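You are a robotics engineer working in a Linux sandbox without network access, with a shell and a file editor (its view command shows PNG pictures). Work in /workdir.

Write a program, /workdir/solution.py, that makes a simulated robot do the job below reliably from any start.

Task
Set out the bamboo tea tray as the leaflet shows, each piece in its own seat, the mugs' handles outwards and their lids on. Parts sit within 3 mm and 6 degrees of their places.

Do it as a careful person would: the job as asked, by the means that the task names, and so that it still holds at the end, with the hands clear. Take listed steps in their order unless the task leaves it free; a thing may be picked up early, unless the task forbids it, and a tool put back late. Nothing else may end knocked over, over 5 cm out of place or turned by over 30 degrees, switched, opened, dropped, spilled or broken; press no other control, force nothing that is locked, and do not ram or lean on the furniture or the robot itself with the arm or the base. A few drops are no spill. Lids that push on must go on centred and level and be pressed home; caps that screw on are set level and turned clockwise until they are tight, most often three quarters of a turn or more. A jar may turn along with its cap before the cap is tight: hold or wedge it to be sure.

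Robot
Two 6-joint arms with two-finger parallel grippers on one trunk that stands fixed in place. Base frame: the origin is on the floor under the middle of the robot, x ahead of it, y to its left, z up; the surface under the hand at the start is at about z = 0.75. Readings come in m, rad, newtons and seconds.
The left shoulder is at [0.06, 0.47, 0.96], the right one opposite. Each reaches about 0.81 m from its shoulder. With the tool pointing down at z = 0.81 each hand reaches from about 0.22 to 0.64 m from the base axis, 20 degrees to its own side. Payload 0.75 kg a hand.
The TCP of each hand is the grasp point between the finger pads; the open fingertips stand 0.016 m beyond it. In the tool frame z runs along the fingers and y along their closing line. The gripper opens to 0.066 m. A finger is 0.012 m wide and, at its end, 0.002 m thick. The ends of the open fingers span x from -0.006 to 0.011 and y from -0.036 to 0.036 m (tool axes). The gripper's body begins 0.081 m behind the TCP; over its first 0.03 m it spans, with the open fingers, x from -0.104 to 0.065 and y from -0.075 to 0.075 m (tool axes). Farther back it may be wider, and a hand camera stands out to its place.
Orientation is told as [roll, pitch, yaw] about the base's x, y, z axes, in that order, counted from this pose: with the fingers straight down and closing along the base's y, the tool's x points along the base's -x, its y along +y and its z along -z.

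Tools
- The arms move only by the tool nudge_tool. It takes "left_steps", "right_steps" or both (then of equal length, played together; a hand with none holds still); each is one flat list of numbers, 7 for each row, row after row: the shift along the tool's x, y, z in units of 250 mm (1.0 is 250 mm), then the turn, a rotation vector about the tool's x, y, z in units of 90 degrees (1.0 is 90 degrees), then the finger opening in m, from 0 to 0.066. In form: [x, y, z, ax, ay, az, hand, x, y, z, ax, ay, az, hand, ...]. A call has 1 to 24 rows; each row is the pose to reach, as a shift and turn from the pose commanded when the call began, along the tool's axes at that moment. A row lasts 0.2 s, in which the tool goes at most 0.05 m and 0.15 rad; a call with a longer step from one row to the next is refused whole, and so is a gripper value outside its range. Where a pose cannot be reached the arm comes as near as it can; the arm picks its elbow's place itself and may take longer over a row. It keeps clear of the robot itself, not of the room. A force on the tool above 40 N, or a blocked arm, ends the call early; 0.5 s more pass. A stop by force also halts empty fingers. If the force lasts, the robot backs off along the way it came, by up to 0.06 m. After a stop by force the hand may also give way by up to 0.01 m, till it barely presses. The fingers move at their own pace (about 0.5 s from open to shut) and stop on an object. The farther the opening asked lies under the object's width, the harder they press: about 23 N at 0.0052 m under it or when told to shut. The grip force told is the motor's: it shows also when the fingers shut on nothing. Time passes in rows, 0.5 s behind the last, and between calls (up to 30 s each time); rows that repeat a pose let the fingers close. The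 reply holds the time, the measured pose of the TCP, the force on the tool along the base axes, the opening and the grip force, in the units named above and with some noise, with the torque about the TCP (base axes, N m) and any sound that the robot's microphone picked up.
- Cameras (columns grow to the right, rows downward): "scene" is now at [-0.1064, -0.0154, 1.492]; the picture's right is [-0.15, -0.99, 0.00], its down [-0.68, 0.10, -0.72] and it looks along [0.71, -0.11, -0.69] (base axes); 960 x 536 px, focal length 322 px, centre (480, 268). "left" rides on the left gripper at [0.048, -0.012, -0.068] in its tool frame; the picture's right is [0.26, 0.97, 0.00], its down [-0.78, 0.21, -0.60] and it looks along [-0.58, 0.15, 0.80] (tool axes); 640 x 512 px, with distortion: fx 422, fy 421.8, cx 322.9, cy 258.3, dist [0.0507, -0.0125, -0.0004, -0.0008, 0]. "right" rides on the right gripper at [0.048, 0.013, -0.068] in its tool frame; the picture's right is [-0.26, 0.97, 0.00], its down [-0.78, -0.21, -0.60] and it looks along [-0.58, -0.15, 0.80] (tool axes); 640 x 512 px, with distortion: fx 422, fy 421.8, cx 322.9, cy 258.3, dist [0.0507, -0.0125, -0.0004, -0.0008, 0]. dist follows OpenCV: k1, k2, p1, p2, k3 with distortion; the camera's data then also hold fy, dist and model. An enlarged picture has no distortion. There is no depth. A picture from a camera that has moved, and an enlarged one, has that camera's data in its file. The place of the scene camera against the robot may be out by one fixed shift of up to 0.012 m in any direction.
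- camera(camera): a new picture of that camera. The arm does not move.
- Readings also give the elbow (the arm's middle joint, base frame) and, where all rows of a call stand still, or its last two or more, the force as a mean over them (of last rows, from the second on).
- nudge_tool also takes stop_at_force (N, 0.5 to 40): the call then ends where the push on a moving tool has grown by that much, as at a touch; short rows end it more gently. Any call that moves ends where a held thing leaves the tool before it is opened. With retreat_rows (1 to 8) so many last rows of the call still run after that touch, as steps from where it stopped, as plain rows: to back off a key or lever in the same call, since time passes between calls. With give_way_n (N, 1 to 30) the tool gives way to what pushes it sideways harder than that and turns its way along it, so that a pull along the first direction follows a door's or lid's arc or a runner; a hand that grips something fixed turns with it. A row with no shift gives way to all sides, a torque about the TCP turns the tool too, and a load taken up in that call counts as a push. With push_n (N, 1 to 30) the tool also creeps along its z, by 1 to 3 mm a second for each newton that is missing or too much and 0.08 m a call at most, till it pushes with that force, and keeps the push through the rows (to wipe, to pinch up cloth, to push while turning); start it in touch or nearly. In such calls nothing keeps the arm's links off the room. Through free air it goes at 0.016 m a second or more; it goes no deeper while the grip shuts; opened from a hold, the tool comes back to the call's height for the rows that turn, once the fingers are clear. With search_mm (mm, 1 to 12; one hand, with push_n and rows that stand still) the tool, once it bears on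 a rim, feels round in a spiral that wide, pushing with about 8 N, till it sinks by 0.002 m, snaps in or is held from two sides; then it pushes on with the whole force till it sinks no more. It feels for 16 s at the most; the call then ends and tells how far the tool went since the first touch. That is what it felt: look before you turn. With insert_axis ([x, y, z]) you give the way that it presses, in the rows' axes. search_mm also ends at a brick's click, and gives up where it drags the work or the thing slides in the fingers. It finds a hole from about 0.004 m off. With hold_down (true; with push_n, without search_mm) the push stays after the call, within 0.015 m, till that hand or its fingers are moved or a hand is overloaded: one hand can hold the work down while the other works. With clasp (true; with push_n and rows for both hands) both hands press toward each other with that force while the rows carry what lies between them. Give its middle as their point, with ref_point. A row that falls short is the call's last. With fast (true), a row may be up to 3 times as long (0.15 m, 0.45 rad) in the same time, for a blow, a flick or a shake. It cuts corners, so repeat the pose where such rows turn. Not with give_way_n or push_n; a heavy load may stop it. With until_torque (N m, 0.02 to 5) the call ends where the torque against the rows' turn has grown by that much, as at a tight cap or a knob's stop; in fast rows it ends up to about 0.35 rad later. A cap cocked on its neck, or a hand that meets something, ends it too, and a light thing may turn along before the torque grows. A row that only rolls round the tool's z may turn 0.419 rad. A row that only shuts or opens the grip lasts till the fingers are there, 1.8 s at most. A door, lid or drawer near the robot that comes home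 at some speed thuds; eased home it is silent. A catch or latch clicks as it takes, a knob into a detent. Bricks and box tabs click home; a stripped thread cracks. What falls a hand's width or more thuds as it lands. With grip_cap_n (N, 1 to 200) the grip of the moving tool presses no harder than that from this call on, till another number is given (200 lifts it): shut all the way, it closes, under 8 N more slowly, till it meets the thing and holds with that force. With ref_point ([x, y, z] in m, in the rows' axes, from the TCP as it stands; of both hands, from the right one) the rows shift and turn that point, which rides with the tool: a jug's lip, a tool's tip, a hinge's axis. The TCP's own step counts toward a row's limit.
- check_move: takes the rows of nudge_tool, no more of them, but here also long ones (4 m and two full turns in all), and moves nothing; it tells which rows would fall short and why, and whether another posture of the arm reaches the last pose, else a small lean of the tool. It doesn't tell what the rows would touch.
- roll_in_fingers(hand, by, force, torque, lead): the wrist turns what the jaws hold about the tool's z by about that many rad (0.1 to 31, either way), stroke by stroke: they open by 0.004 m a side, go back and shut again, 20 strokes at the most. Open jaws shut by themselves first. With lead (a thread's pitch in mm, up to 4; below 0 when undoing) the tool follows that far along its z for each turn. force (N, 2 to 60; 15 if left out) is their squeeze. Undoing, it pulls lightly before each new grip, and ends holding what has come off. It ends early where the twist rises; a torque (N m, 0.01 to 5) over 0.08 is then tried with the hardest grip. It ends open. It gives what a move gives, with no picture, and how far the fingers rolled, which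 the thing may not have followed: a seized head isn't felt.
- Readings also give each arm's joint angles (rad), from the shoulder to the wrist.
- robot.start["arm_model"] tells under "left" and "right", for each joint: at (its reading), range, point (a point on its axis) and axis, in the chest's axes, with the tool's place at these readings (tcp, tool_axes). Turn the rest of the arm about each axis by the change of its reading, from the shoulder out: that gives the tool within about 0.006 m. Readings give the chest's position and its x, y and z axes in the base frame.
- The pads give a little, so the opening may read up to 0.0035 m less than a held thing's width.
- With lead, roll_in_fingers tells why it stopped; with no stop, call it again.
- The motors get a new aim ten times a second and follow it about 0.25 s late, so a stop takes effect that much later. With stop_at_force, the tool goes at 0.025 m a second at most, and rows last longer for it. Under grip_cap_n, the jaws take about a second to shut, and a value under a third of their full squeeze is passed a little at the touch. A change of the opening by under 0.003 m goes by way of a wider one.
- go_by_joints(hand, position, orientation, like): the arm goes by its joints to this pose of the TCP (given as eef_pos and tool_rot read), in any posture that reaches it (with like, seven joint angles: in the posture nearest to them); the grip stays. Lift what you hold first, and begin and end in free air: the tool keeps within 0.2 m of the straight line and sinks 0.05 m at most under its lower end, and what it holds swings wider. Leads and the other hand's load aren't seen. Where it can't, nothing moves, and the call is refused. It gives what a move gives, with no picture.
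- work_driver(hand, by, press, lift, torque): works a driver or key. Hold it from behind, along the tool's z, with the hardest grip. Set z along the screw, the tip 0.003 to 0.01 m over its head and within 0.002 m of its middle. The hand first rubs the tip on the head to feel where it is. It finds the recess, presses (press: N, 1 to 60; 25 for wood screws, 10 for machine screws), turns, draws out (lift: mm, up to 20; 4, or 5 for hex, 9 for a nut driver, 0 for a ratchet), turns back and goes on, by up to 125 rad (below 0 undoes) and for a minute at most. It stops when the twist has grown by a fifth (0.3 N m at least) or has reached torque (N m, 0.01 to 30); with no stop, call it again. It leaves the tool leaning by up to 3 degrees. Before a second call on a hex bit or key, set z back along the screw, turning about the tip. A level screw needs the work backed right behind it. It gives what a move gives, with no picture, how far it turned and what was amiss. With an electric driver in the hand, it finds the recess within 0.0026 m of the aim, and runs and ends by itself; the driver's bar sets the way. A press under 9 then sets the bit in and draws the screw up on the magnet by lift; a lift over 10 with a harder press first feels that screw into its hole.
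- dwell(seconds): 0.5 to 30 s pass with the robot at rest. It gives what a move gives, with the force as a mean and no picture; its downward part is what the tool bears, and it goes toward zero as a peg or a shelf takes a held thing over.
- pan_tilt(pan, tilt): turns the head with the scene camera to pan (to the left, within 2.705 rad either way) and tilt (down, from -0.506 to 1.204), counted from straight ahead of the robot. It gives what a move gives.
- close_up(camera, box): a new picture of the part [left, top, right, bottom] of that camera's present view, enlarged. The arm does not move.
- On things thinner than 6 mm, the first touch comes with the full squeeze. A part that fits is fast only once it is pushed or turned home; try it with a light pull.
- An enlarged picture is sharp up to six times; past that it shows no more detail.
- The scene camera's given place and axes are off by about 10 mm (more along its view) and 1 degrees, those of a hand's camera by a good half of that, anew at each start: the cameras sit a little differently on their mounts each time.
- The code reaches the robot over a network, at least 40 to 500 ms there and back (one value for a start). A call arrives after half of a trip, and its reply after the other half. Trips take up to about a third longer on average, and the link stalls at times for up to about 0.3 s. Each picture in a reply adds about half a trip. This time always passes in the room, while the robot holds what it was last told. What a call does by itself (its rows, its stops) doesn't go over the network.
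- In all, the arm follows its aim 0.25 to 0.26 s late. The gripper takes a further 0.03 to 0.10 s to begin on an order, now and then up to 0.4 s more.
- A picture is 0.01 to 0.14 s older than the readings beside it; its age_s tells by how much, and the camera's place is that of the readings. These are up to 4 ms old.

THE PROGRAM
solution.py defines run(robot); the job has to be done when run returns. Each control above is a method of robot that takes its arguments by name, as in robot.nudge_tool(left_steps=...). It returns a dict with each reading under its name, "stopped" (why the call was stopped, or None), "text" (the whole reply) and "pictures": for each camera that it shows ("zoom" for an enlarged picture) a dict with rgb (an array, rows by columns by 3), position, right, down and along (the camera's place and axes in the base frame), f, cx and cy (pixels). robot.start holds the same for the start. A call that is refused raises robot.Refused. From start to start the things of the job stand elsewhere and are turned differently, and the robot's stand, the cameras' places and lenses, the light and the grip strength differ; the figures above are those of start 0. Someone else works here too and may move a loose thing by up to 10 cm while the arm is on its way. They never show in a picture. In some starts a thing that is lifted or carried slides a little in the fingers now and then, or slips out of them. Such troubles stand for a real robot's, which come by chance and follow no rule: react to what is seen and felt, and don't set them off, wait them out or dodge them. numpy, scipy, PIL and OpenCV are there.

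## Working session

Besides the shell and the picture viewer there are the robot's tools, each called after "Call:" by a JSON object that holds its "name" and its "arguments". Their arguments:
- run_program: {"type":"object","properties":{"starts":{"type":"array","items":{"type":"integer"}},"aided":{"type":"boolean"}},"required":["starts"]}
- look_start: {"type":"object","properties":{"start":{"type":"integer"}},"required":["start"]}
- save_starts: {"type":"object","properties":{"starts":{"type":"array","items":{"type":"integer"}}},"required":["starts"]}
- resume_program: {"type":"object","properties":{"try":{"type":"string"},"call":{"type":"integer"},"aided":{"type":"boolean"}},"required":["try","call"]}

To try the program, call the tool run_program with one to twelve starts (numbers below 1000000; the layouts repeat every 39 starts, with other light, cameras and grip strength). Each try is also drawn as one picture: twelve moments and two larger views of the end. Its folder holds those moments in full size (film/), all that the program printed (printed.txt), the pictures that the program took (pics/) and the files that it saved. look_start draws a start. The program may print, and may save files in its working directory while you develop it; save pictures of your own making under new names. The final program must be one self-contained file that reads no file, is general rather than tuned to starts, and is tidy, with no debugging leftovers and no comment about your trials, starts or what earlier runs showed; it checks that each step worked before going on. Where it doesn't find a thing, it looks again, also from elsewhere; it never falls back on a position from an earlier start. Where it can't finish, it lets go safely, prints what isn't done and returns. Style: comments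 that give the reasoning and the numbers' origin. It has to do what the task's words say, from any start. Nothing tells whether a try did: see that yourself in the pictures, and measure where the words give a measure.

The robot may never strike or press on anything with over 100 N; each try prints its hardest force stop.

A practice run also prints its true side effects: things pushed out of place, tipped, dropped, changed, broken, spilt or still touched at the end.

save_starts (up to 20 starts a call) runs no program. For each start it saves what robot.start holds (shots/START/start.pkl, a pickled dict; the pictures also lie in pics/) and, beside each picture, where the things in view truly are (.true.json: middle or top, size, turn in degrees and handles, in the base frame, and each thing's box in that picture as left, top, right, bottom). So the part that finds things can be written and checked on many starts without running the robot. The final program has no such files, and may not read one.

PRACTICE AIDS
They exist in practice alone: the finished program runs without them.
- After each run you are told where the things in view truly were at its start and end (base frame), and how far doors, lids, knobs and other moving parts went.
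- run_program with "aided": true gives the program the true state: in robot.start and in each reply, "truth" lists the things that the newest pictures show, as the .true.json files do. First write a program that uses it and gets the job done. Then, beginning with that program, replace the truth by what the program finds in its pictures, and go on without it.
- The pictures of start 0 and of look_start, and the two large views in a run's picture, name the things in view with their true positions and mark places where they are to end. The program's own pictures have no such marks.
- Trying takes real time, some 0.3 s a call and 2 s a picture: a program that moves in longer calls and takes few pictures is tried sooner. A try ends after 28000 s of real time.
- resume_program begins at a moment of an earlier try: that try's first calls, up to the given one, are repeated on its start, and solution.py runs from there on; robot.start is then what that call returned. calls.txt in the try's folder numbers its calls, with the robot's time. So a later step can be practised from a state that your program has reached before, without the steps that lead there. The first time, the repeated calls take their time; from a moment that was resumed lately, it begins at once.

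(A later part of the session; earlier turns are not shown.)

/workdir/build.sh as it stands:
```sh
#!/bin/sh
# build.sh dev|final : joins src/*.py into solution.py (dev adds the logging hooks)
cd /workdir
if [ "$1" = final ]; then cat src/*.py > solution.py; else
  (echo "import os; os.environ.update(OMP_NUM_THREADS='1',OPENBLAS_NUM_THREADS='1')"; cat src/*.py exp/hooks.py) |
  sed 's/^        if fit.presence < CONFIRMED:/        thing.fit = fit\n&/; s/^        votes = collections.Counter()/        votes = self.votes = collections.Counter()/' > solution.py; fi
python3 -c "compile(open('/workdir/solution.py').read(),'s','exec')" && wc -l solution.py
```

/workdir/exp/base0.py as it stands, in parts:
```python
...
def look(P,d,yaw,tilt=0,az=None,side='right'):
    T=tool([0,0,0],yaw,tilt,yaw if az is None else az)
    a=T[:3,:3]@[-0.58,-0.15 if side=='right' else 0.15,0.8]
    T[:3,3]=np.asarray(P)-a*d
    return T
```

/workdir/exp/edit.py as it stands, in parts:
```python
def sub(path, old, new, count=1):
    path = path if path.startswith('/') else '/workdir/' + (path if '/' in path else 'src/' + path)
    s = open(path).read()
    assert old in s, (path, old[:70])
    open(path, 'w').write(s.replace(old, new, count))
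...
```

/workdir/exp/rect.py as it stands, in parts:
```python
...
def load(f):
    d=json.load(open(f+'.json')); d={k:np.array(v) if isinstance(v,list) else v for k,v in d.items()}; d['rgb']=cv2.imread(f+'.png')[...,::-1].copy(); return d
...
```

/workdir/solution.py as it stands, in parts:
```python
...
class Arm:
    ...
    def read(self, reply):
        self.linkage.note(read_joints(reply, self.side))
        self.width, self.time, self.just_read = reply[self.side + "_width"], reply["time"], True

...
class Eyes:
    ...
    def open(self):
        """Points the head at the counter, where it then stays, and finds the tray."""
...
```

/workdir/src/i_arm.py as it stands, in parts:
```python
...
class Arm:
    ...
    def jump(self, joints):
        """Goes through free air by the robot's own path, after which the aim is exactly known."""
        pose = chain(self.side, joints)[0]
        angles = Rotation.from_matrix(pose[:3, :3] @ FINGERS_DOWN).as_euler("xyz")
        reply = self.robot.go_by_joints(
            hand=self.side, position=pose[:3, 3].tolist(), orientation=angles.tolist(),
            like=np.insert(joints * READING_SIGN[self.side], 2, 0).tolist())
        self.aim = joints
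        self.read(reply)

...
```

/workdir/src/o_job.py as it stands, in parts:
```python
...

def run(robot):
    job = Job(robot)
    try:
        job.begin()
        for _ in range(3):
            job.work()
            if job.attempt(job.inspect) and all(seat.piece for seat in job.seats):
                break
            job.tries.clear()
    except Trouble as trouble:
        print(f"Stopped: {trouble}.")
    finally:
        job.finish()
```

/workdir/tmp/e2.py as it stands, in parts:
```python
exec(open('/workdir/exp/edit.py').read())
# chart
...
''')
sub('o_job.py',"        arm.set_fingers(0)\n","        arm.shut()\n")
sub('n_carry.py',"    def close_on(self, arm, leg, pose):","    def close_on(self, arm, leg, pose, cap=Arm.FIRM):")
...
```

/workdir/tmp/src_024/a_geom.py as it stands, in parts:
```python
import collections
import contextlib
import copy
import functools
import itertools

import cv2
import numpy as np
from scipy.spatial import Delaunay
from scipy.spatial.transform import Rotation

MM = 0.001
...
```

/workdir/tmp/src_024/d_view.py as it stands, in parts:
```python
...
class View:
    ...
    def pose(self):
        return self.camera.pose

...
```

```bash
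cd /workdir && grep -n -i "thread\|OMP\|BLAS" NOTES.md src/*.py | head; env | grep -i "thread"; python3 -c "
import numpy; numpy.show_config()" 2>/dev/null | grep -i -A3 '"blas"' | head -8; python3 -c "import threadpoolctl" ; sed -n 885p solution.py; sed -n 3365p solution.py; grep -n "^# ---" -A3 solution.py | grep -v "^--\|# ---\|^[0-9]*-$" | cut -c1-130
```

```text
src/h_scene.py:23:    labels = cv2.connectedComponents(bright)[1]
src/h_scene.py:274:            labels = cv2.connectedComponents((1 - foreign) * (counter | ~known), connectivity=4)[1]
    "blas": {
      "name": "scipy-openblas",
      "found": true,
      "version": "0.3.30",
        return (self.merit - 0.35) * self.count / max(self.total / 500, 1) * (1.3 if self.pose[2, 2] > 0.85 else 1.0)
                costs = [leg.cost + min([30] + [then.cost for other, then in rest if other.piece is not route.piece])
20-# Rigid motions.  A pose is a 4x4 matrix; a twist is (turn, shift) in the base
21-# frame, so that a point p moves by turn x p + shift.
24-def turn(vector):
25-    return cv2.Rodrigues(np.asarray(vector, float))[0]
110-# Surfaces.  A patch is (corners, colour): a flat convex polygon in mm whose
111-# corners run counter-clockwise as seen from outside.
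114-def circle(x, y, radius, count=36):
115-    a = np.arange(count) * 2 * np.pi / count
271-# The things of the job.  Sizes are in mm and were measured by fitting these
272-# models to enlarged camera pictures; colours are those of a lit, level face.
273-# Each frame has its origin in the middle of the foot and z up.
276-COUNTER = (64, 56, 42)
277-BAMBOO = (128, 103, 60)
506-# The hand, in mm along the tool's axes, fitted to its outline in the pictures.
509-# Sections of a finger: z, its span in x, and its inner and outer face counted
510-# from half the opening.  The inner face slopes by 6 degrees, so the tips grip.
542-# Pictures: what the models should look like, and where their edges really are.
545-def told_pose(picture):
546-    """A camera's pose as told; the columns are the picture's right, down and along."""
918-# The arms' geometry, from robot.start["arm_model"]: waist, shoulder, elbow,
919-# forearm roll, wrist pitch and wrist roll.  Here both arms count their angles
920-# alike; the left arm's readings have the opposite sign at three joints.
923-SHOULDER = {"left": np.array([0.06, 0.47, 0.96]), "right": np.array([0.06, -0.47, 0.96])}
924-READING_SIGN = {"left": np.array([-1, 1, 1, -1, 1, -1]), "right": np.ones(6)}
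1006-# The estimate.  The hands lie degrees and millimetres from where they are read
1007-# and the seats leave less than a millimetre, so one Kalman filter holds all
1008-# that is uncertain: the arms' errors, the cameras' mounts and every pose.
1012-def spreads(turns, shifts, about=np.zeros(3)):
1013-    """The covariance of a pose that may turn about a point and shift by so much."""
1224-# Finding things whose place is not known.  Colour tells where to try, outlines
1225-# of the ways a thing can lie are slid over these spots, and the best are fitted.
1228-# Each paint's two hue numbers and their scatter, measured inside fitted outlines.
1229-# The first three are the backdrop, by which a camera's colour cast is judged.
1445-# The scene: all things, kept up to date from the pictures.
1448-PIECES = (["red carton", "yellow carton", "green carton", "mug", "mug", "organiser"]
1449-          + ["infuser"] * 2 + ["lid"] * 2 + ["spoon"] * 2 + ["milk"] * 2
1809-# Moving an arm.  Paths are laid out in joint readings, and each joint is aimed
1810-# beyond its goal by as much as weight and friction will hold it back.
1813-class Trouble(Exception):
1814-    """A step did not go as planned; the scene has to be looked at anew."""
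2102-# Grips, and the room that a hand needs.
2105-def grip_sites(name):
2106-    """Where a piece can be held: point, closing axis, width, depth (all mm) and a cost.
2308-# Routes.  A piece goes to its seat in one grip where one arm reaches both ends
2309-# with it; else it is set down on the way, or passed from hand to hand.
2312-class Seat:
2313-    """A piece's place, given in the frame of what carries it.
2644-# Looking with the scene camera.
2647-# Focal lengths in pixels of enlarged scene pictures; the last is the sharpest there is.
2648-WHOLE, TILE, FINE = 700, 1200, 1900
2740-# Getting about with the arms, and looking with their cameras.
2743-# Out of the scene camera's sight of the counter, and clear of the wall beside it.
2744-PARKED = {side: pose_of(FINGERS_DOWN, [0.24, 1.04 * SHOULDER[side][1], 1.13]) for side in SIDES}
2939-# Handling one piece.
2942-class Rethink(Exception):
2943-    """Nothing is amiss, but a closer look has outdated the plan."""
3195-# The job.
3198-def leaflet(tray):
3199-    """The seats in the leaflet's order.  Within its steps those come first that others would bar."""Traceback (most recent call last):
  File "<string>", line 1, in <module>
    import threadpoolctl
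ModuleNotFoundError: No module named 'threadpoolctl'
```

```bash
cd /workdir && python3 - <<'E'
exec(open('/workdir/exp/edit.py').read())
sub('a_geom.py',"import collections\n",'''"""Sets out the bamboo tea tray as its leaflet shows.

Models of the tray, the mats and the twenty pieces are fitted to the cameras' pictures, and the
same fits calibrate the arms and the cameras.  Piece by piece, in the leaflet's order, a route to
the seat is planned, and the piece is lowered into it in short strokes, each checked by a look.
After any trouble the hands back off and the counter is surveyed anew.  At the end the hands'
cameras inspect the tray, and what is amiss is done again.  The flow is in Job and run, at the end.
"""

import collections
''')
sub('a_geom.py',"import itertools\n\n",'''import itertools
import os

# The room's clock runs on this program's processor time, which idling worker threads would waste.
os.environ["OPENBLAS_NUM_THREADS"] = "1"

''')
sub('o_job.py',"def run(robot):\n","def run(robot):\n    cv2.setNumThreads(1)\n")
sub('d_view.py',"        return (self.merit - 0.35) * self.count / max(self.total / 500, 1) * (1.3 if self.pose[2, 2] > 0.85 else 1.0)",
"        upright = 1.3 if self.pose[2, 2] > 0.85 else 1.0\n        return (self.merit - 0.35) * self.count / max(self.total / 500, 1) * upright")
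sub('o_job.py',"""                costs = [leg.cost + min([30] + [then.cost for other, then in rest if other.piece is not route.piece])
""","""                costs = [leg.cost + min([30] + [then.cost for other, then in rest
                                                if other.piece is not route.piece])
""")
E
./build.sh final && python3 -c "import solution; print(len(solution.PIECES))" && rm -rf tmp/src_026 && cp -r src tmp/src_026 && cp solution.py tmp/solution_026.py; rm -f STOP
```

```text
3602 solution.py
20
```

Call:
{"name": "run_program", "arguments": {"starts": [39,40,43,48,50,56,57,58,59,60,64,65]}}

```text
start 39: the program ran to its end; ended at 2135 s after 1245 calls; force stops 0; side effects: none; picture: runs/026_start39/film.png
truly, at the start (base frame, m): bamboo tea tray middle [0.54, 0.005, 0.77], turned -90.0 degrees; infuser mug middle [0.643, 0.481, 0.794], turned 110.0 degrees; tea infuser middle [0.523, 0.533, 0.782], turned 150.0 degrees; wooden mug lid middle [0.358, 0.243, 0.77], turned 158.0 degrees; tray spoon middle [0.437, 0.302, 0.764], turned 9.0 degrees; infuser mug middle [0.646, 0.246, 0.801], turned 0.0 degrees; tea infuser middle [0.407, 0.452, 0.787], turned 39.0 degrees; wooden mug lid middle [0.371, -0.012, 0.764], turned -171.0 degrees; tray spoon middle [0.615, 0.322, 0.771], turned -90.0 degrees; tea organiser middle [0.64, -0.312, 0.778], turned -90.0 degrees; divider middle [0.485, -0.222, 0.784], turned -90.0 degrees; milk portion middle [0.485, -0.33, 0.771], turned -90.0 degrees; divider middle [0.485, -0.272, 0.784], turned -90.0 degrees; milk portion middle [0.485, -0.4, 0.771], turned -90.0 degrees; breakfast tea carton middle [0.701, -0.148, 0.782], turned 21.0 degrees; masala tea carton middle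 [0.398, -0.473, 0.763], turned -136.0 degrees
truly, at the end (base frame, m): bamboo tea tray middle [0.505, 0.011, 0.77], turned -90.0 degrees; infuser mug middle [0.444, 0.123, 0.801], turned 90.0 degrees; tea infuser middle [0.443, 0.108, 0.823], turned 99.0 degrees; wooden mug lid middle [0.443, 0.108, 0.863], turned -108.0 degrees; tray spoon middle [0.455, 0.035, 0.767], turned -91.0 degrees; infuser mug middle [0.442, -0.101, 0.801], turned -90.0 degrees; tea infuser middle [0.442, -0.086, 0.823], turned -67.0 degrees; wooden mug lid middle [0.442, -0.084, 0.863], turned 136.0 degrees; tray spoon middle [0.455, -0.013, 0.767], turned -90.0 degrees; tea organiser middle [0.579, 0.007, 0.776], turned -90.0 degrees; divider middle [0.579, -0.018, 0.786], turned -90.0 degrees; milk portion middle [0.594, -0.117, 0.769], turned 77.0 degrees; divider middle [0.58, 0.031, 0.786], turned -90.0 degrees; milk portion middle [0.537, -0.117, 0.769], turned 77.0 degrees; breakfast tea carton middle [0.58, 0.057, 0.792], turned 87.0 degrees; masala tea carton middle [0.578, 0.005, 0.792], turned -90.0 degrees

start 40: the program ran to its end; ended at 2092 s after 1169 calls; force stops 0; side effects: none; picture: runs/026_start40/film.png
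truly, at the start (base frame, m): bamboo tea tray middle [0.44, -0.095, 0.77], turned -90.0 degrees; infuser mug middle [0.575, 0.363, 0.793], turned -44.0 degrees; tea infuser middle [0.345, 0.14, 0.79], turned 92.0 degrees; wooden mug lid middle [0.259, 0.05, 0.764], turned 169.0 degrees; tray spoon middle [0.303, 0.23, 0.765], turned -114.0 degrees; infuser mug middle [0.627, 0.135, 0.797], turned -107.0 degrees; tea infuser middle [0.475, 0.165, 0.79], turned -13.0 degrees; wooden mug lid middle [0.251, 0.318, 0.769], turned 175.0 degrees; tray spoon middle [0.507, 0.232, 0.771], turned 88.0 degrees; tea organiser middle [0.54, -0.412, 0.778], turned -90.0 degrees; divider middle [0.385, -0.322, 0.784], turned -90.0 degrees; milk portion middle [0.385, -0.43, 0.771], turned -90.0 degrees; divider middle [0.385, -0.372, 0.784], turned -90.0 degrees; milk portion middle [0.307, -0.592, 0.763], turned 6.0 degrees; breakfast tea carton middle [0.465, -0.412, 0.79], turned -90.0 degrees; masala tea carton middle [0.465, -0.49, 0.79], turned -90.0 degrees
truly, at the end (base frame, m): bamboo tea tray middle [0.44, -0.095, 0.77], turned -90.0 degrees; infuser mug middle [0.378, -0.207, 0.801], turned -90.0 degrees; tea infuser middle [0.377, -0.192, 0.823], turned -85.0 degrees; wooden mug lid middle [0.377, -0.192, 0.863], turned 37.0 degrees; tray spoon middle [0.389, -0.072, 0.767], turned -90.0 degrees; infuser mug middle [0.379, 0.017, 0.801], turned 90.0 degrees; tea infuser middle [0.379, 0.0, 0.823], turned 99.0 degrees; wooden mug lid middle [0.379, 0.0, 0.863], turned 23.0 degrees; tray spoon middle [0.39, -0.118, 0.767], turned -89.0 degrees; tea organiser middle [0.516, -0.098, 0.776], turned 90.0 degrees; divider middle [0.516, -0.073, 0.786], turned 90.0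 degrees; milk portion middle [0.53, -0.223, 0.769], turned -46.0 degrees; divider middle [0.516, -0.123, 0.786], turned 90.0 degrees; milk portion middle [0.472, -0.223, 0.769], turned 53.0 degrees; breakfast tea carton middle [0.515, -0.048, 0.792], turned 90.0 degrees; masala tea carton middle [0.515, -0.097, 0.792], turned 90.0 degrees
Looking anew at 1046 s: stopped in row 8 (left hand): the held thing left the tool; the commanded pose is now the measured one.
Looking anew at 1198 s: stopped in row 9 (left hand): the held thing left the tool; the commanded pose is now the measured one.

start 43: the program ran to its end; ended at 2951 s after 1311 calls; force stops 0; side effects: none; picture: runs/026_start43/film.png
truly, at the start (base frame, m): bamboo tea tray middle [0.49, -0.095, 0.77], turned -90.0 degrees; infuser mug middle [0.592, 0.362, 0.797], turned -35.0 degrees; tea infuser middle [0.464, 0.359, 0.786], turned 12.0 degrees; wooden mug lid middle [0.308, 0.311, 0.77], turned -89.0 degrees; tray spoon middle [0.378, 0.172, 0.764], turned -4.0 degrees; infuser mug middle [0.596, 0.146, 0.801], turned 0.0 degrees; tea infuser middle [0.443, 0.127, 0.79], turned 89.0 degrees; wooden mug lid middle [0.306, 0.138, 0.77], turned 20.0 degrees; tray spoon middle [0.629, 0.243, 0.761], turned 81.0 degrees; tea organiser middle [0.59, -0.412, 0.778], turned -90.0 degrees; divider middle [0.435, -0.322, 0.784], turned -90.0 degrees; milk portion middle [0.435, -0.43, 0.771], turned -90.0 degrees; divider middle [0.435, -0.372, 0.784], turned -90.0 degrees; milk portion middle [0.355, -0.591, 0.763], turned -85.0 degrees; breakfast tea carton middle [0.671, -0.25, 0.782], turned -50.0 degrees; masala tea carton middle [0.515, -0.49, 0.79], turned -90.0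 degrees
truly, at the end (base frame, m): bamboo tea tray middle [0.452, -0.099, 0.77], turned -91.0 degrees; infuser mug middle [0.391, 0.013, 0.801], turned 89.0 degrees; tea infuser middle [0.389, -0.195, 0.823], turned -122.0 degrees; wooden mug lid middle [0.392, -0.003, 0.863], turned 74.0 degrees; tray spoon middle [0.402, -0.122, 0.767], turned -90.0 degrees; infuser mug middle [0.388, -0.212, 0.801], turned -90.0 degrees; tea infuser middle [0.391, -0.003, 0.823], turned -159.0 degrees; wooden mug lid middle [0.389, -0.194, 0.863], turned -130.0 degrees; tray spoon middle [0.402, -0.074, 0.767], turned -90.0 degrees; tea organiser middle [0.527, -0.103, 0.776], turned 89.0 degrees; divider middle [0.528, -0.078, 0.786], turned 89.0 degrees; milk portion middle [0.541, -0.228, 0.769], turned -61.0 degrees; divider middle [0.527, -0.128, 0.786], turned 89.0 degrees; milk portion middle [0.484, -0.227, 0.769], turned -25.0 degrees; breakfast tea carton middle [0.527, -0.053, 0.792], turned -91.0 degrees; masala tea carton middle [0.528, -0.101, 0.792], turned 88.0 degrees
Looking anew at 1737 s: stopped in row 20 (right hand): the held thing left the tool; the commanded pose is now the measured one.

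start 48: the program ran to its end; ended at 1937 s after 1063 calls; force stops 0; side effects: none; picture: runs/026_start48/film.png
truly, at the start (base frame, m): bamboo tea tray middle [0.44, -0.045, 0.77], turned -90.0 degrees; infuser mug middle [0.546, 0.348, 0.801], turned 0.0 degrees; tea infuser middle [0.427, 0.348, 0.79], turned -90.0 degrees; wooden mug lid middle [0.325, 0.348, 0.772], turned -90.0 degrees; tray spoon middle [0.355, 0.272, 0.771], turned -90.0 degrees; infuser mug middle [0.638, 0.198, 0.796], turned -75.0 degrees; tea infuser middle [0.291, 0.471, 0.782], turned 150.0 degrees; wooden mug lid middle [0.261, 0.091, 0.764], turned -10.0 degrees; tray spoon middle [0.463, 0.439, 0.756], turned 64.0 degrees; tea organiser middle [0.54, -0.362, 0.778], turned -90.0 degrees; divider middle [0.385, -0.272, 0.784], turned -90.0 degrees; milk portion middle [0.385, -0.38, 0.771], turned -90.0 degrees; divider middle [0.385, -0.322, 0.784], turned -90.0 degrees; milk portion middle [0.294, -0.513, 0.767], turned 3.0 degrees; breakfast tea carton middle [0.597, -0.216, 0.782], turned 129.0 degrees; masala tea carton middle [0.465, -0.44, 0.79], turned -90.0 degrees
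truly, at the end (base frame, m): bamboo tea tray middle [0.44, -0.046, 0.77], turned -90.0 degrees; infuser mug middle [0.378, 0.067, 0.801], turned 90.0 degrees; tea infuser middle [0.378, -0.142, 0.823], turned 33.0 degrees; wooden mug lid middle [0.378, 0.05, 0.863], turned -131.0 degrees; tray spoon middle [0.391, -0.022, 0.767], turned -90.0 degrees; infuser mug middle [0.378, -0.158, 0.801], turned -90.0 degrees; tea infuser middle [0.378, 0.051, 0.823], turned 88.0 degrees; wooden mug lid middle [0.378, -0.142, 0.863], turned 94.0 degrees; tray spoon middle [0.391, -0.07, 0.767], turned -90.0 degrees; tea organiser middle [0.515, -0.05, 0.776], turned 90.0 degrees; divider middle [0.515, -0.025, 0.786], turned 89.0 degrees; milk portion middle [0.53, -0.174, 0.769], turned -59.0 degrees; divider middle [0.515, -0.075, 0.786], turned 89.0 degrees; milk portion middle [0.473, -0.174, 0.769], turned -85.0 degrees; breakfast tea carton middle [0.516, 0.001, 0.792], turned -90.0 degrees; masala tea carton middle [0.516, -0.049, 0.792], turned 89.0 degrees
Looking anew at 1346 s: the mug is not where it was.

start 50: the program ran to its end; ended at 1888 s after 1060 calls; force stops 0; side effects: none; picture: runs/026_start50/film.png
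truly, at the start (base frame, m): bamboo tea tray middle [0.49, 0.005, 0.77], turned -90.0 degrees; infuser mug middle [0.605, 0.449, 0.799], turned -37.0 degrees; tea infuser middle [0.477, 0.424, 0.79], turned -10.0 degrees; wooden mug lid middle [0.342, 0.431, 0.772], turned 32.0 degrees; tray spoon middle [0.294, 0.18, 0.756], turned 167.0 degrees; infuser mug middle [0.691, 0.213, 0.796], turned -81.0 degrees; tea infuser middle [0.486, 0.253, 0.79], turned -94.0 degrees; wooden mug lid middle [0.367, 0.297, 0.772], turned 57.0 degrees; tray spoon middle [0.593, 0.308, 0.764], turned -6.0 degrees; tea organiser middle [0.59, -0.312, 0.778], turned -90.0 degrees; divider middle [0.435, -0.222, 0.784], turned -90.0 degrees; milk portion middle [0.662, -0.084, 0.763], turned -48.0 degrees; divider middle [0.435, -0.272, 0.784], turned -90.0 degrees; milk portion middle [0.321, -0.048, 0.763], turned -142.0 degrees; breakfast tea carton middle [0.515, -0.312, 0.79], turned -90.0 degrees; masala tea carton middle [0.355, -0.531, 0.782], turned 39.0 degrees
truly, at the end (base frame, m): bamboo tea tray middle [0.454, 0.009, 0.77], turned -90.0 degrees; infuser mug middle [0.392, 0.121, 0.801], turned 90.0 degrees; tea infuser middle [0.392, 0.104, 0.823], turned -29.0 degrees; wooden mug lid middle [0.392, -0.089, 0.863], turned 137.0 degrees; tray spoon middle [0.405, 0.032, 0.767], turned -90.0 degrees; infuser mug middle [0.391, -0.104, 0.801], turned -90.0 degrees; tea infuser middle [0.391, -0.088, 0.823], turned -16.0 degrees; wooden mug lid middle [0.391, 0.105, 0.863], turned 40.0 degrees; tray spoon middle [0.403, -0.016, 0.767], turned -90.0 degrees; tea organiser middle [0.528, 0.005, 0.776], turned -90.0 degrees; divider middle [0.529, 0.03, 0.786], turned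 -90.0 degrees; milk portion middle [0.486, -0.119, 0.769], turned -129.0 degrees; divider middle [0.528, -0.021, 0.786], turned 90.0 degrees; milk portion middle [0.544, -0.119, 0.769], turned 33.0 degrees; breakfast tea carton middle [0.529, 0.053, 0.792], turned 90.0 degrees; masala tea carton middle [0.528, 0.005, 0.792], turned -90.0 degrees
Looking anew at 1567 s: the left hand missed the infuser.

start 56: the program ran to its end; ended at 1798 s after 988 calls; force stops 0; side effects: none; picture: runs/026_start56/film.png
truly, at the start (base frame, m): bamboo tea tray middle [0.424, -0.057, 0.77], turned -88.0 degrees; infuser mug middle [0.532, 0.305, 0.801], turned -86.0 degrees; tea infuser middle [0.427, 0.348, 0.79], turned -90.0 degrees; wooden mug lid middle [0.297, 0.379, 0.772], turned 157.0 degrees; tray spoon middle [0.355, 0.272, 0.771], turned -90.0 degrees; infuser mug middle [0.547, 0.177, 0.801], turned -1.0 degrees; tea infuser middle [0.417, 0.178, 0.79], turned 34.0 degrees; wooden mug lid middle [0.269, 0.193, 0.772], turned -48.0 degrees; tray spoon middle [0.474, 0.427, 0.756], turned -107.0 degrees; tea organiser middle [0.54, -0.362, 0.778], turned -90.0 degrees; divider middle [0.385, -0.272, 0.784], turned -90.0 degrees; milk portion middle [0.252, -0.153, 0.763], turned -56.0 degrees; divider middle [0.385, -0.322, 0.784], turned -90.0 degrees; milk portion middle [0.385, -0.45, 0.771], turned -90.0 degrees; breakfast tea carton middle [0.268, -0.571, 0.782], turned 20.0 degrees; masala tea carton middle [0.465, -0.44, 0.79], turned -90.0 degrees
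truly, at the end (base frame, m): bamboo tea tray middle [0.424, -0.057, 0.77], turned -88.0 degrees; infuser mug middle [0.365, -0.171, 0.801], turned -88.0 degrees; tea infuser middle [0.364, -0.155, 0.823], turned 34.0 degrees; wooden mug lid middle [0.364, -0.155, 0.863], turned -68.0 degrees; tray spoon middle [0.373, -0.035, 0.767], turned -89.0 degrees; infuser mug middle [0.358, 0.054, 0.801], turned 92.0 degrees; tea infuser middle [0.359, 0.036, 0.823], turned 7.0 degrees; wooden mug lid middle [0.359, 0.036, 0.863], turned -63.0 degrees; tray spoon middle [0.376, -0.083, 0.767], turned -88.0 degrees; tea organiser middle [0.499, -0.058, 0.776], turned 91.0 degrees; divider middle [0.499, -0.033, 0.786], turned 91.0 degrees; milk portion middle [0.459, -0.183, 0.769], turned -174.0 degrees; divider middle [0.5, -0.083, 0.786], turned 91.0 degrees; milk portion middle [0.517, -0.182, 0.769], turned -59.0 degrees; breakfast tea carton middle [0.498, -0.008, 0.792], turned -89.0 degrees; masala tea carton middle [0.499, -0.056, 0.792], turned 91.0 degrees

start 57: the program ran to its end; ended at 1824 s after 1037 calls; force stops 0; side effects: none; picture: runs/026_start57/film.png
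truly, at the start (base frame, m): bamboo tea tray middle [0.44, 0.005, 0.77], turned -90.0 degrees; infuser mug middle [0.546, 0.398, 0.801], turned 0.0 degrees; tea infuser middle [0.567, 0.53, 0.782], turned 168.0 degrees; wooden mug lid middle [0.305, 0.43, 0.772], turned 115.0 degrees; tray spoon middle [0.307, 0.245, 0.764], turned 91.0 degrees; infuser mug middle [0.546, 0.246, 0.801], turned 0.0 degrees; tea infuser middle [0.405, 0.41, 0.79], turned -70.0 degrees; wooden mug lid middle [0.244, 0.084, 0.764], turned -51.0 degrees; tray spoon middle [0.515, 0.322, 0.771], turned -90.0 degrees; tea organiser middle [0.641, -0.078, 0.77], turned -71.0 degrees; divider middle [0.385, -0.222, 0.784], turned -90.0 degrees; milk portion middle [0.28, -0.156, 0.763], turned -103.0 degrees; divider middle [0.385, -0.272, 0.784], turned -90.0 degrees; milk portion middle [0.301, -0.498, 0.763], turned 168.0 degrees; breakfast tea carton middle [0.465, -0.312, 0.79], turned -90.0 degrees; masala tea carton middle [0.465, -0.39, 0.79], turned -90.0 degrees
truly, at the end (base frame, m): bamboo tea tray middle [0.44, 0.005, 0.77], turned -90.0 degrees; infuser mug middle [0.378, 0.117, 0.801], turned 90.0 degrees; tea infuser middle [0.379, -0.091, 0.823], turned 63.0 degrees; wooden mug lid middle [0.377, 0.102, 0.863], turned 85.0 degrees; tray spoon middle [0.39, 0.03, 0.767], turned -90.0 degrees; infuser mug middle [0.379, -0.107, 0.801], turned -90.0 degrees; tea infuser middle [0.377, 0.101, 0.823], turned -102.0 degrees; wooden mug lid middle [0.378, -0.091, 0.863], turned 52.0 degrees; tray spoon middle [0.389, -0.019, 0.767], turned -90.0 degrees; tea organiser middle [0.515, 0.001, 0.776], turned -90.0 degrees; divider middle [0.515, 0.026, 0.786], turned -90.0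 degrees; milk portion middle [0.472, -0.122, 0.769], turned -118.0 degrees; divider middle [0.516, -0.024, 0.786], turned 90.0 degrees; milk portion middle [0.53, -0.123, 0.769], turned -12.0 degrees; breakfast tea carton middle [0.516, 0.051, 0.792], turned 90.0 degrees; masala tea carton middle [0.516, 0.002, 0.792], turned 92.0 degrees
Looking anew at 1213 s: the left hand missed the spoon.

start 58: the program ran to its end; ended at 1801 s after 1010 calls; force stops 0; side effects: none; picture: runs/026_start58/film.png
truly, at the start (base frame, m): bamboo tea tray middle [0.49, -0.095, 0.77], turned -90.0 degrees; infuser mug middle [0.586, 0.347, 0.8], turned -133.0 degrees; tea infuser middle [0.477, 0.298, 0.79], turned -90.0 degrees; wooden mug lid middle [0.312, 0.36, 0.768], turned -161.0 degrees; tray spoon middle [0.405, 0.222, 0.771], turned -90.0 degrees; infuser mug middle [0.437, 0.443, 0.793], turned 149.0 degrees; tea infuser middle [0.477, 0.146, 0.79], turned -90.0 degrees; wooden mug lid middle [0.375, 0.146, 0.772], turned -90.0 degrees; tray spoon middle [0.589, 0.141, 0.764], turned -136.0 degrees; tea organiser middle [0.59, -0.412, 0.778], turned -90.0 degrees; divider middle [0.435, -0.322, 0.784], turned -90.0 degrees; milk portion middle [0.435, -0.43, 0.771], turned -90.0 degrees; divider middle [0.435, -0.372, 0.784], turned -90.0 degrees; milk portion middle [0.333, -0.584, 0.763], turned 13.0 degrees; breakfast tea carton middle [0.515, -0.412, 0.79], turned -90.0 degrees; masala tea carton middle [0.515, -0.49, 0.79], turned -90.0 degrees
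truly, at the end (base frame, m): bamboo tea tray middle [0.453, -0.099, 0.77], turned -90.0 degrees; infuser mug middle [0.389, -0.212, 0.801], turned -91.0 degrees; tea infuser middle [0.39, -0.196, 0.823], turned -11.0 degrees; wooden mug lid middle [0.393, -0.003, 0.863], turned 19.0 degrees; tray spoon middle [0.403, -0.074, 0.767], turned -90.0 degrees; infuser mug middle [0.392, 0.013, 0.801], turned 90.0 degrees; tea infuser middle [0.394, -0.003, 0.823], turned 110.0 degrees; wooden mug lid middle [0.389, -0.195, 0.863], turned 36.0 degrees; tray spoon middle [0.402, -0.122, 0.767], turned -91.0 degrees; tea organiser middle [0.528, -0.103, 0.776], turned -91.0 degrees; divider middle [0.528, -0.078, 0.786], turned 89.0 degrees; milk portion middle [0.484, -0.227, 0.769], turned -60.0 degrees; divider middle [0.527, -0.128, 0.786], turned 89.0 degrees; milk portion middle [0.542, -0.227, 0.769], turned 102.0 degrees; breakfast tea carton middle [0.529, -0.052, 0.792], turned 89.0 degrees; masala tea carton middle [0.526, -0.103, 0.792], turned 88.0 degrees

start 59: the program ran to its end; ended at 1833 s after 1117 calls; force stops 0; side effects: none; picture: runs/026_start59/film.png
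truly, at the start (base frame, m): bamboo tea tray middle [0.44, -0.095, 0.77], turned -90.0 degrees; infuser mug middle [0.581, 0.305, 0.801], turned -82.0 degrees; tea infuser middle [0.445, 0.326, 0.79], turned 8.0 degrees; wooden mug lid middle [0.344, 0.291, 0.772], turned 81.0 degrees; tray spoon middle [0.52, 0.402, 0.756], turned 102.0 degrees; infuser mug middle [0.546, 0.146, 0.801], turned 0.0 degrees; tea infuser middle [0.427, 0.146, 0.79], turned -90.0 degrees; wooden mug lid middle [0.257, 0.151, 0.77], turned -151.0 degrees; tray spoon middle [0.282, 0.377, 0.756], turned 92.0 degrees; tea organiser middle [0.54, -0.412, 0.778], turned -90.0 degrees; divider middle [0.385, -0.322, 0.784], turned -90.0 degrees; milk portion middle [0.385, -0.43, 0.771], turned -90.0 degrees; divider middle [0.385, -0.372, 0.784], turned -90.0 degrees; milk portion middle [0.385, -0.5, 0.771], turned -90.0 degrees; breakfast tea carton middle [0.465, -0.412, 0.79], turned -90.0 degrees; masala tea carton middle [0.465, -0.49, 0.79], turned -90.0 degrees
truly, at the end (base frame, m): bamboo tea tray middle [0.44, -0.095, 0.77], turned -90.0 degrees; infuser mug middle [0.378, 0.017, 0.801], turned 90.0 degrees; tea infuser middle [0.379, -0.192, 0.823], turned 98.0 degrees; wooden mug lid middle [0.378, -0.191, 0.863], turned 154.0 degrees; tray spoon middle [0.39, -0.071, 0.767], turned -90.0 degrees; infuser mug middle [0.379, -0.207, 0.801], turned -90.0 degrees; tea infuser middle [0.378, 0.001, 0.823], turned 45.0 degrees; wooden mug lid middle [0.379, 0.0, 0.863], turned -33.0 degrees; tray spoon middle [0.39, -0.12, 0.767], turned -90.0 degrees; tea organiser middle [0.516, -0.098, 0.776], turned 90.0 degrees; divider middle [0.516, -0.123, 0.786], turned 90.0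 degrees; milk portion middle [0.472, -0.224, 0.769], turned -59.0 degrees; divider middle [0.516, -0.073, 0.786], turned 90.0 degrees; milk portion middle [0.53, -0.223, 0.769], turned -74.0 degrees; breakfast tea carton middle [0.516, -0.049, 0.792], turned 90.0 degrees; masala tea carton middle [0.516, -0.096, 0.792], turned 90.0 degrees

start 60: the program ran to its end; ended at 1940 s after 1152 calls; force stops 0; side effects: none; picture: runs/026_start60/film.png
truly, at the start (base frame, m): bamboo tea tray middle [0.44, 0.055, 0.77], turned -90.0 degrees; infuser mug middle [0.547, 0.514, 0.793], turned -148.0 degrees; tea infuser middle [0.349, 0.407, 0.79], turned -6.0 degrees; wooden mug lid middle [0.309, 0.525, 0.764], turned -110.0 degrees; tray spoon middle [0.243, 0.32, 0.756], turned 165.0 degrees; infuser mug middle [0.601, 0.294, 0.801], turned -7.0 degrees; tea infuser middle [0.437, 0.283, 0.79], turned -63.0 degrees; wooden mug lid middle [0.262, 0.124, 0.764], turned -132.0 degrees; tray spoon middle [0.515, 0.372, 0.771], turned -90.0 degrees; tea organiser middle [0.54, -0.262, 0.778], turned -90.0 degrees; divider middle [0.385, -0.172, 0.784], turned -90.0 degrees; milk portion middle [0.283, -0.406, 0.767], turned -52.0 degrees; divider middle [0.385, -0.222, 0.784], turned -90.0 degrees; milk portion middle [0.385, -0.35, 0.771], turned -90.0 degrees; breakfast tea carton middle [0.465, -0.262, 0.79], turned -90.0 degrees; masala tea carton middle [0.604, -0.051, 0.782], turned -143.0 degrees
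truly, at the end (base frame, m): bamboo tea tray middle [0.44, 0.055, 0.77], turned -90.0 degrees; infuser mug middle [0.379, 0.167, 0.801], turned 90.0 degrees; tea infuser middle [0.378, -0.041, 0.823], turned 100.0 degrees; wooden mug lid middle [0.377, -0.041, 0.863], turned 45.0 degrees; tray spoon middle [0.389, 0.079, 0.767], turned -90.0 degrees; infuser mug middle [0.378, -0.058, 0.801], turned -90.0 degrees; tea infuser middle [0.378, 0.151, 0.823], turned -79.0 degrees; wooden mug lid middle [0.378, 0.151, 0.863], turned -11.0 degrees; tray spoon middle [0.39, 0.031, 0.767], turned -90.0 degrees; tea organiser middle [0.515, 0.052, 0.776], turned -90.0 degrees; divider middle [0.515, 0.076, 0.786], turned -90.0 degrees; milk portion middle [0.473, -0.073, 0.769], turned -3.0 degrees; divider middle [0.515, 0.027, 0.786], turned -90.0 degrees; milk portion middle [0.53, -0.073, 0.769], turned 61.0 degrees; breakfast tea carton middle [0.516, 0.102, 0.792], turned -90.0 degrees; masala tea carton middle [0.516, 0.052, 0.792], turned -91.0 degrees

start 64: the program ran to its end; ended at 1879 s after 1142 calls; force stops 0; side effects: none; picture: runs/026_start64/film.png
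truly, at the start (base frame, m): bamboo tea tray middle [0.44, 0.055, 0.77], turned -90.0 degrees; infuser mug middle [0.546, 0.552, 0.776], turned -158.0 degrees; tea infuser middle [0.461, 0.591, 0.782], turned 165.0 degrees; wooden mug lid middle [0.252, 0.193, 0.764], turned -153.0 degrees; tray spoon middle [0.248, 0.054, 0.756], turned -14.0 degrees; infuser mug middle [0.641, 0.309, 0.793], turned -78.0 degrees; tea infuser middle [0.427, 0.296, 0.79], turned -90.0 degrees; wooden mug lid middle [0.272, 0.467, 0.772], turned -27.0 degrees; tray spoon middle [0.515, 0.372, 0.771], turned -90.0 degrees; tea organiser middle [0.54, -0.262, 0.778], turned -90.0 degrees; divider middle [0.385, -0.172, 0.784], turned -90.0 degrees; milk portion middle [0.262, -0.428, 0.763], turned 63.0 degrees; divider middle [0.385, -0.222, 0.784], turned -90.0 degrees; milk portion middle [0.385, -0.35, 0.771], turned -90.0 degrees; breakfast tea carton middle [0.465, -0.262, 0.79], turned -90.0 degrees; masala tea carton middle [0.465, -0.34, 0.79], turned -90.0 degrees
truly, at the end (base frame, m): bamboo tea tray middle [0.44, 0.055, 0.77], turned -90.0 degrees; infuser mug middle [0.378, 0.168, 0.801], turned 90.0 degrees; tea infuser middle [0.378, -0.041, 0.823], turned -64.0 degrees; wooden mug lid middle [0.376, 0.151, 0.863], turned 145.0 degrees; tray spoon middle [0.391, 0.031, 0.767], turned -90.0 degrees; infuser mug middle [0.379, -0.058, 0.801], turned -90.0 degrees; tea infuser middle [0.377, 0.152, 0.823], turned -107.0 degrees; wooden mug lid middle [0.378, -0.041, 0.863], turned 61.0 degrees; tray spoon middle [0.39, 0.08, 0.767], turned -90.0 degrees; tea organiser middle [0.516, 0.052, 0.776], turned -90.0 degrees; divider middle [0.515, 0.077, 0.786], turned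 -90.0 degrees; milk portion middle [0.472, -0.074, 0.769], turned -146.0 degrees; divider middle [0.516, 0.027, 0.786], turned -90.0 degrees; milk portion middle [0.529, -0.073, 0.769], turned 73.0 degrees; breakfast tea carton middle [0.516, 0.102, 0.792], turned -90.0 degrees; masala tea carton middle [0.517, 0.051, 0.792], turned 90.0 degrees
Looking anew at 1546 s: the left hand was held up.

start 65: the program ran to its end; ended at 2119 s after 1290 calls; force stops 0; side effects: none; picture: runs/026_start65/film.png
truly, at the start (base frame, m): bamboo tea tray middle [0.49, 0.055, 0.77], turned -90.0 degrees; infuser mug middle [0.558, 0.445, 0.801], turned -9.0 degrees; tea infuser middle [0.338, 0.278, 0.79], turned -97.0 degrees; wooden mug lid middle [0.303, 0.49, 0.769], turned -44.0 degrees; tray spoon middle [0.405, 0.372, 0.771], turned -90.0 degrees; infuser mug middle [0.701, 0.308, 0.79], turned 22.0 degrees; tea infuser middle [0.477, 0.296, 0.79], turned -90.0 degrees; wooden mug lid middle [0.314, 0.185, 0.764], turned 85.0 degrees; tray spoon middle [0.562, 0.549, 0.756], turned -125.0 degrees; tea organiser middle [0.59, -0.262, 0.778], turned -90.0 degrees; divider middle [0.435, -0.172, 0.784], turned -90.0 degrees; milk portion middle [0.435, -0.28, 0.771], turned -90.0 degrees; divider middle [0.435, -0.222, 0.784], turned -90.0 degrees; milk portion middle [0.343, -0.424, 0.763], turned -130.0 degrees; breakfast tea carton middle [0.515, -0.262, 0.79], turned -90.0 degrees; masala tea carton middle [0.515, -0.34, 0.79], turned -90.0 degrees
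truly, at the end (base frame, m): bamboo tea tray middle [0.452, 0.058, 0.77], turned -90.0 degrees; infuser mug middle [0.389, 0.169, 0.801], turned 90.0 degrees; tea infuser middle [0.389, 0.154, 0.823], turned -114.0 degrees; wooden mug lid middle [0.389, -0.038, 0.863], turned -12.0 degrees; tray spoon middle [0.402, 0.081, 0.767], turned -90.0 degrees; infuser mug middle [0.389, -0.054, 0.801], turned -90.0 degrees; tea infuser middle [0.389, -0.039, 0.823], turned 77.0 degrees; wooden mug lid middle [0.389, 0.154, 0.863], turned 77.0 degrees; tray spoon middle [0.402, 0.033, 0.767], turned -90.0 degrees; tea organiser middle [0.527, 0.054, 0.776], turned -89.0 degrees; divider middle [0.527, 0.079, 0.786], turned -90.0 degrees; milk portion middle [0.543, -0.069, 0.769], turned 75.0 degrees; divider middle [0.528, 0.029, 0.786], turned -88.0 degrees; milk portion middle [0.485, -0.071, 0.769], turned 126.0 degrees; breakfast tea carton middle [0.526, 0.103, 0.792], turned -89.0 degrees; masala tea carton middle [0.527, 0.053, 0.792], turned 90.0 degrees
```

```bash
cd /workdir; cmp solution.py tmp/solution_026.py && echo same; ls runs | grep 026; ls runs/026_start39; ls runs/026_start39/film; ls runs/026_start39/pics | tail -12
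```

```text
same
026_start39
026_start40
026_start43
026_start48
026_start50
026_start56
026_start57
026_start58
026_start59
026_start60
026_start64
026_start65
calls.txt
film
film.png
pics
printed.txt
solution.py
00_0s.png
01_52s.png
02_130s.png
03_207s.png
04_335s.png
05_653s.png
06_805s.png
07_1109s.png
08_1361s.png
09_1678s.png
10_2107s.png
11_2135s.png
992_left.json
992_left.png
993_zoom.json
993_zoom.png
994_zoom.json
994_zoom.png
996_left.json
996_left.png
997_zoom.json
997_zoom.png
998_zoom.json
998_zoom.png
```

```bash
cd /workdir; for d in runs/026_start*; do echo $d $(ls $d/pics/*.png | sed 's#.*/##' | sort -n | tail -8); done
```

```text
runs/026_start39 1297_left.png 1299_left.png 1301_left.png 1303_left.png 1307_zoom.png 1308_zoom.png 1309_zoom.png 1310_scene.png
runs/026_start40 1219_right.png 1221_right.png 1223_right.png 1225_right.png 1230_zoom.png 1231_zoom.png 1232_zoom.png 1233_scene.png
runs/026_start43 1365_right.png 1367_right.png 1369_right.png 1371_right.png 1376_zoom.png 1377_zoom.png 1378_zoom.png 1379_scene.png
runs/026_start48 1113_right.png 1115_right.png 1117_right.png 1119_right.png 1124_zoom.png 1125_zoom.png 1126_zoom.png 1127_scene.png
runs/026_start50 1108_right.png 1110_right.png 1113_right.png 1115_right.png 1120_zoom.png 1121_zoom.png 1122_zoom.png 1123_scene.png
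runs/026_start56 1035_right.png 1037_right.png 1040_right.png 1042_right.png 1047_zoom.png 1048_zoom.png 1049_zoom.png 1050_scene.png
runs/026_start57 1086_left.png 1088_left.png 1090_left.png 1092_left.png 1096_zoom.png 1097_zoom.png 1098_zoom.png 1099_scene.png
runs/026_start58 1058_right.png 1060_right.png 1062_right.png 1064_right.png 1068_zoom.png 1069_zoom.png 1070_zoom.png 1071_scene.png
runs/026_start59 1166_right.png 1168_right.png 1170_right.png 1172_right.png 1177_zoom.png 1178_zoom.png 1179_zoom.png 1180_scene.png
runs/026_start60 1198_left.png 1201_left.png 1203_left.png 1205_left.png 1210_zoom.png 1211_zoom.png 1212_zoom.png 1213_scene.png
runs/026_start64 1191_left.png 1194_left.png 1196_left.png 1198_left.png 1202_zoom.png 1203_zoom.png 1204_zoom.png 1205_scene.png
runs/026_start65 1339_left.png 1342_left.png 1345_left.png 1347_left.png 1351_zoom.png 1352_zoom.png 1353_zoom.png 1354_scene.png
```

View /workdir/runs/026_start39/film.png

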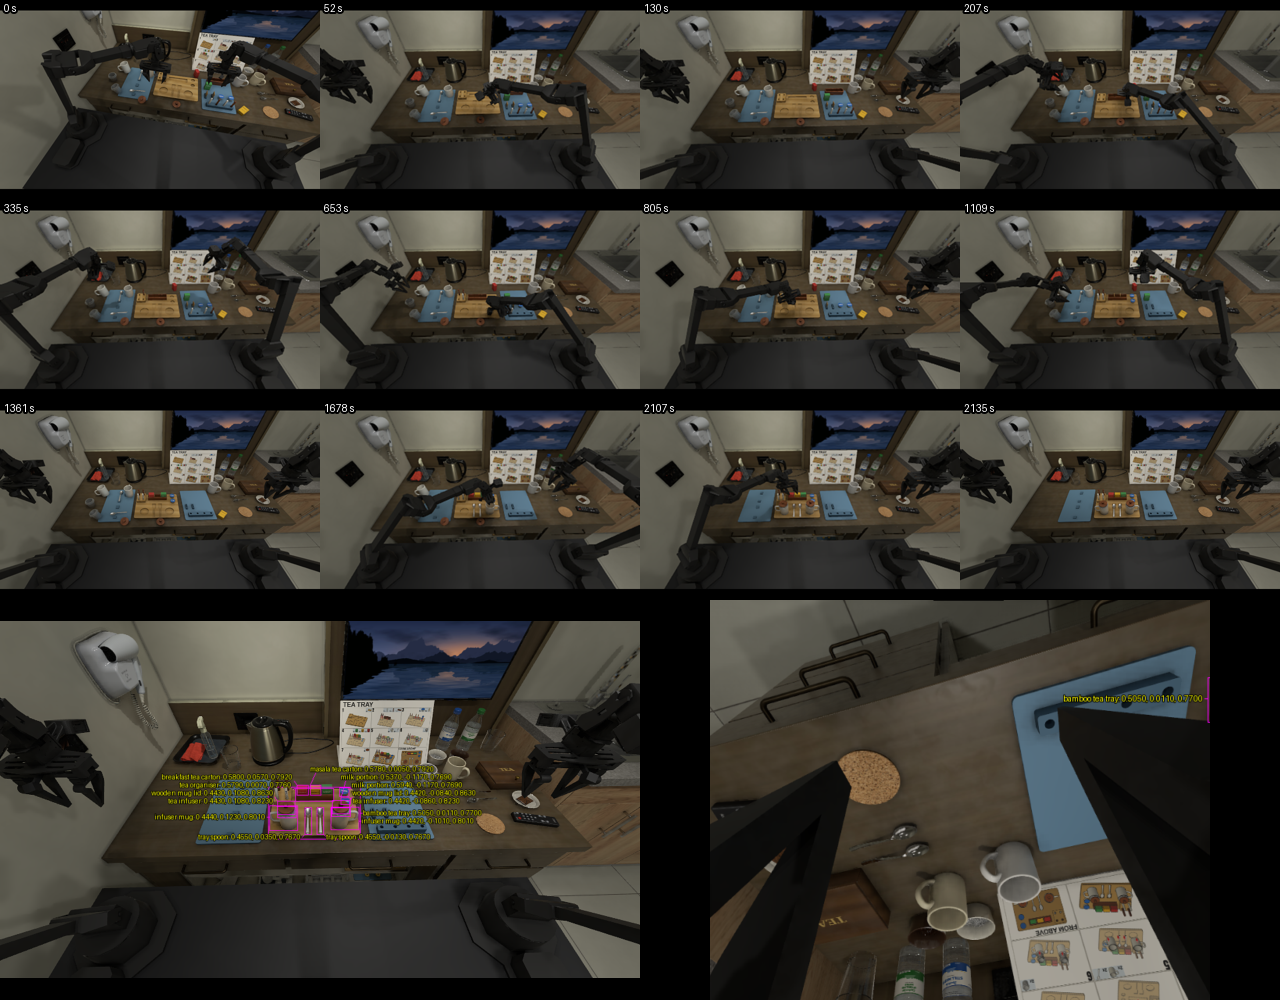

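```bash
cd /workdir; cat > exp/endsheet.py <<'E'
import sys,glob,json,re,cv2,numpy as np
run=sys.argv[1]
tiles=[]
for d in sorted(glob.glob(f'runs/{run}_start*'),key=lambda s:int(s.split('start')[1])):
    z=sorted(glob.glob(d+'/pics/*_zoom.png'),key=lambda s:int(re.findall(r'(\d+)_zoom',s)[0]))[-3:]
    best=None
    for f in z:
        j=json.load(open(f[:-4]+'.json'))
        im=cv2.imread(f)
        if best is None: print(list(j.keys()),im.shape)
        P=np.array([0.50,0.0,0.80])-np.array(j['position'])
        F=j.get('f',j.get('fx'))
        u=j['cx']+F*P@j['right']/(P@j['along']); v=j['cy']+F*P@j['down']/(P@j['along'])
        s=abs(u-im.shape[1]/2)
        if best is None or s<best[0]: best=(s,im)
    im=best[1].copy()
    cv2.putText(im,d.split('_')[1],(10,30),0,1,(0,255,255),2)
    tiles.append(im)
h=min(t.shape[0] for t in tiles); w=min(t.shape[1] for t in tiles)
tiles=[cv2.resize(t,(w,h)) for t in tiles]
while len(tiles)%4: tiles.append(np.zeros_like(tiles[0]))
for k in range(0,len(tiles),4):
    cv2.imwrite(f'tmp/end_{run}_{k//4}.png',np.vstack([np.hstack(tiles[k:k+2]),np.hstack(tiles[k+2:k+4])]))
E
python3 exp/endsheet.py 026 | tail -2
```

```text
['position', 'right', 'down', 'along', 'f', 'cx', 'cy', 'age_s'] (536, 960, 3)
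['position', 'right', 'down', 'along', 'f', 'cx', 'cy', 'age_s'] (536, 960, 3)
```

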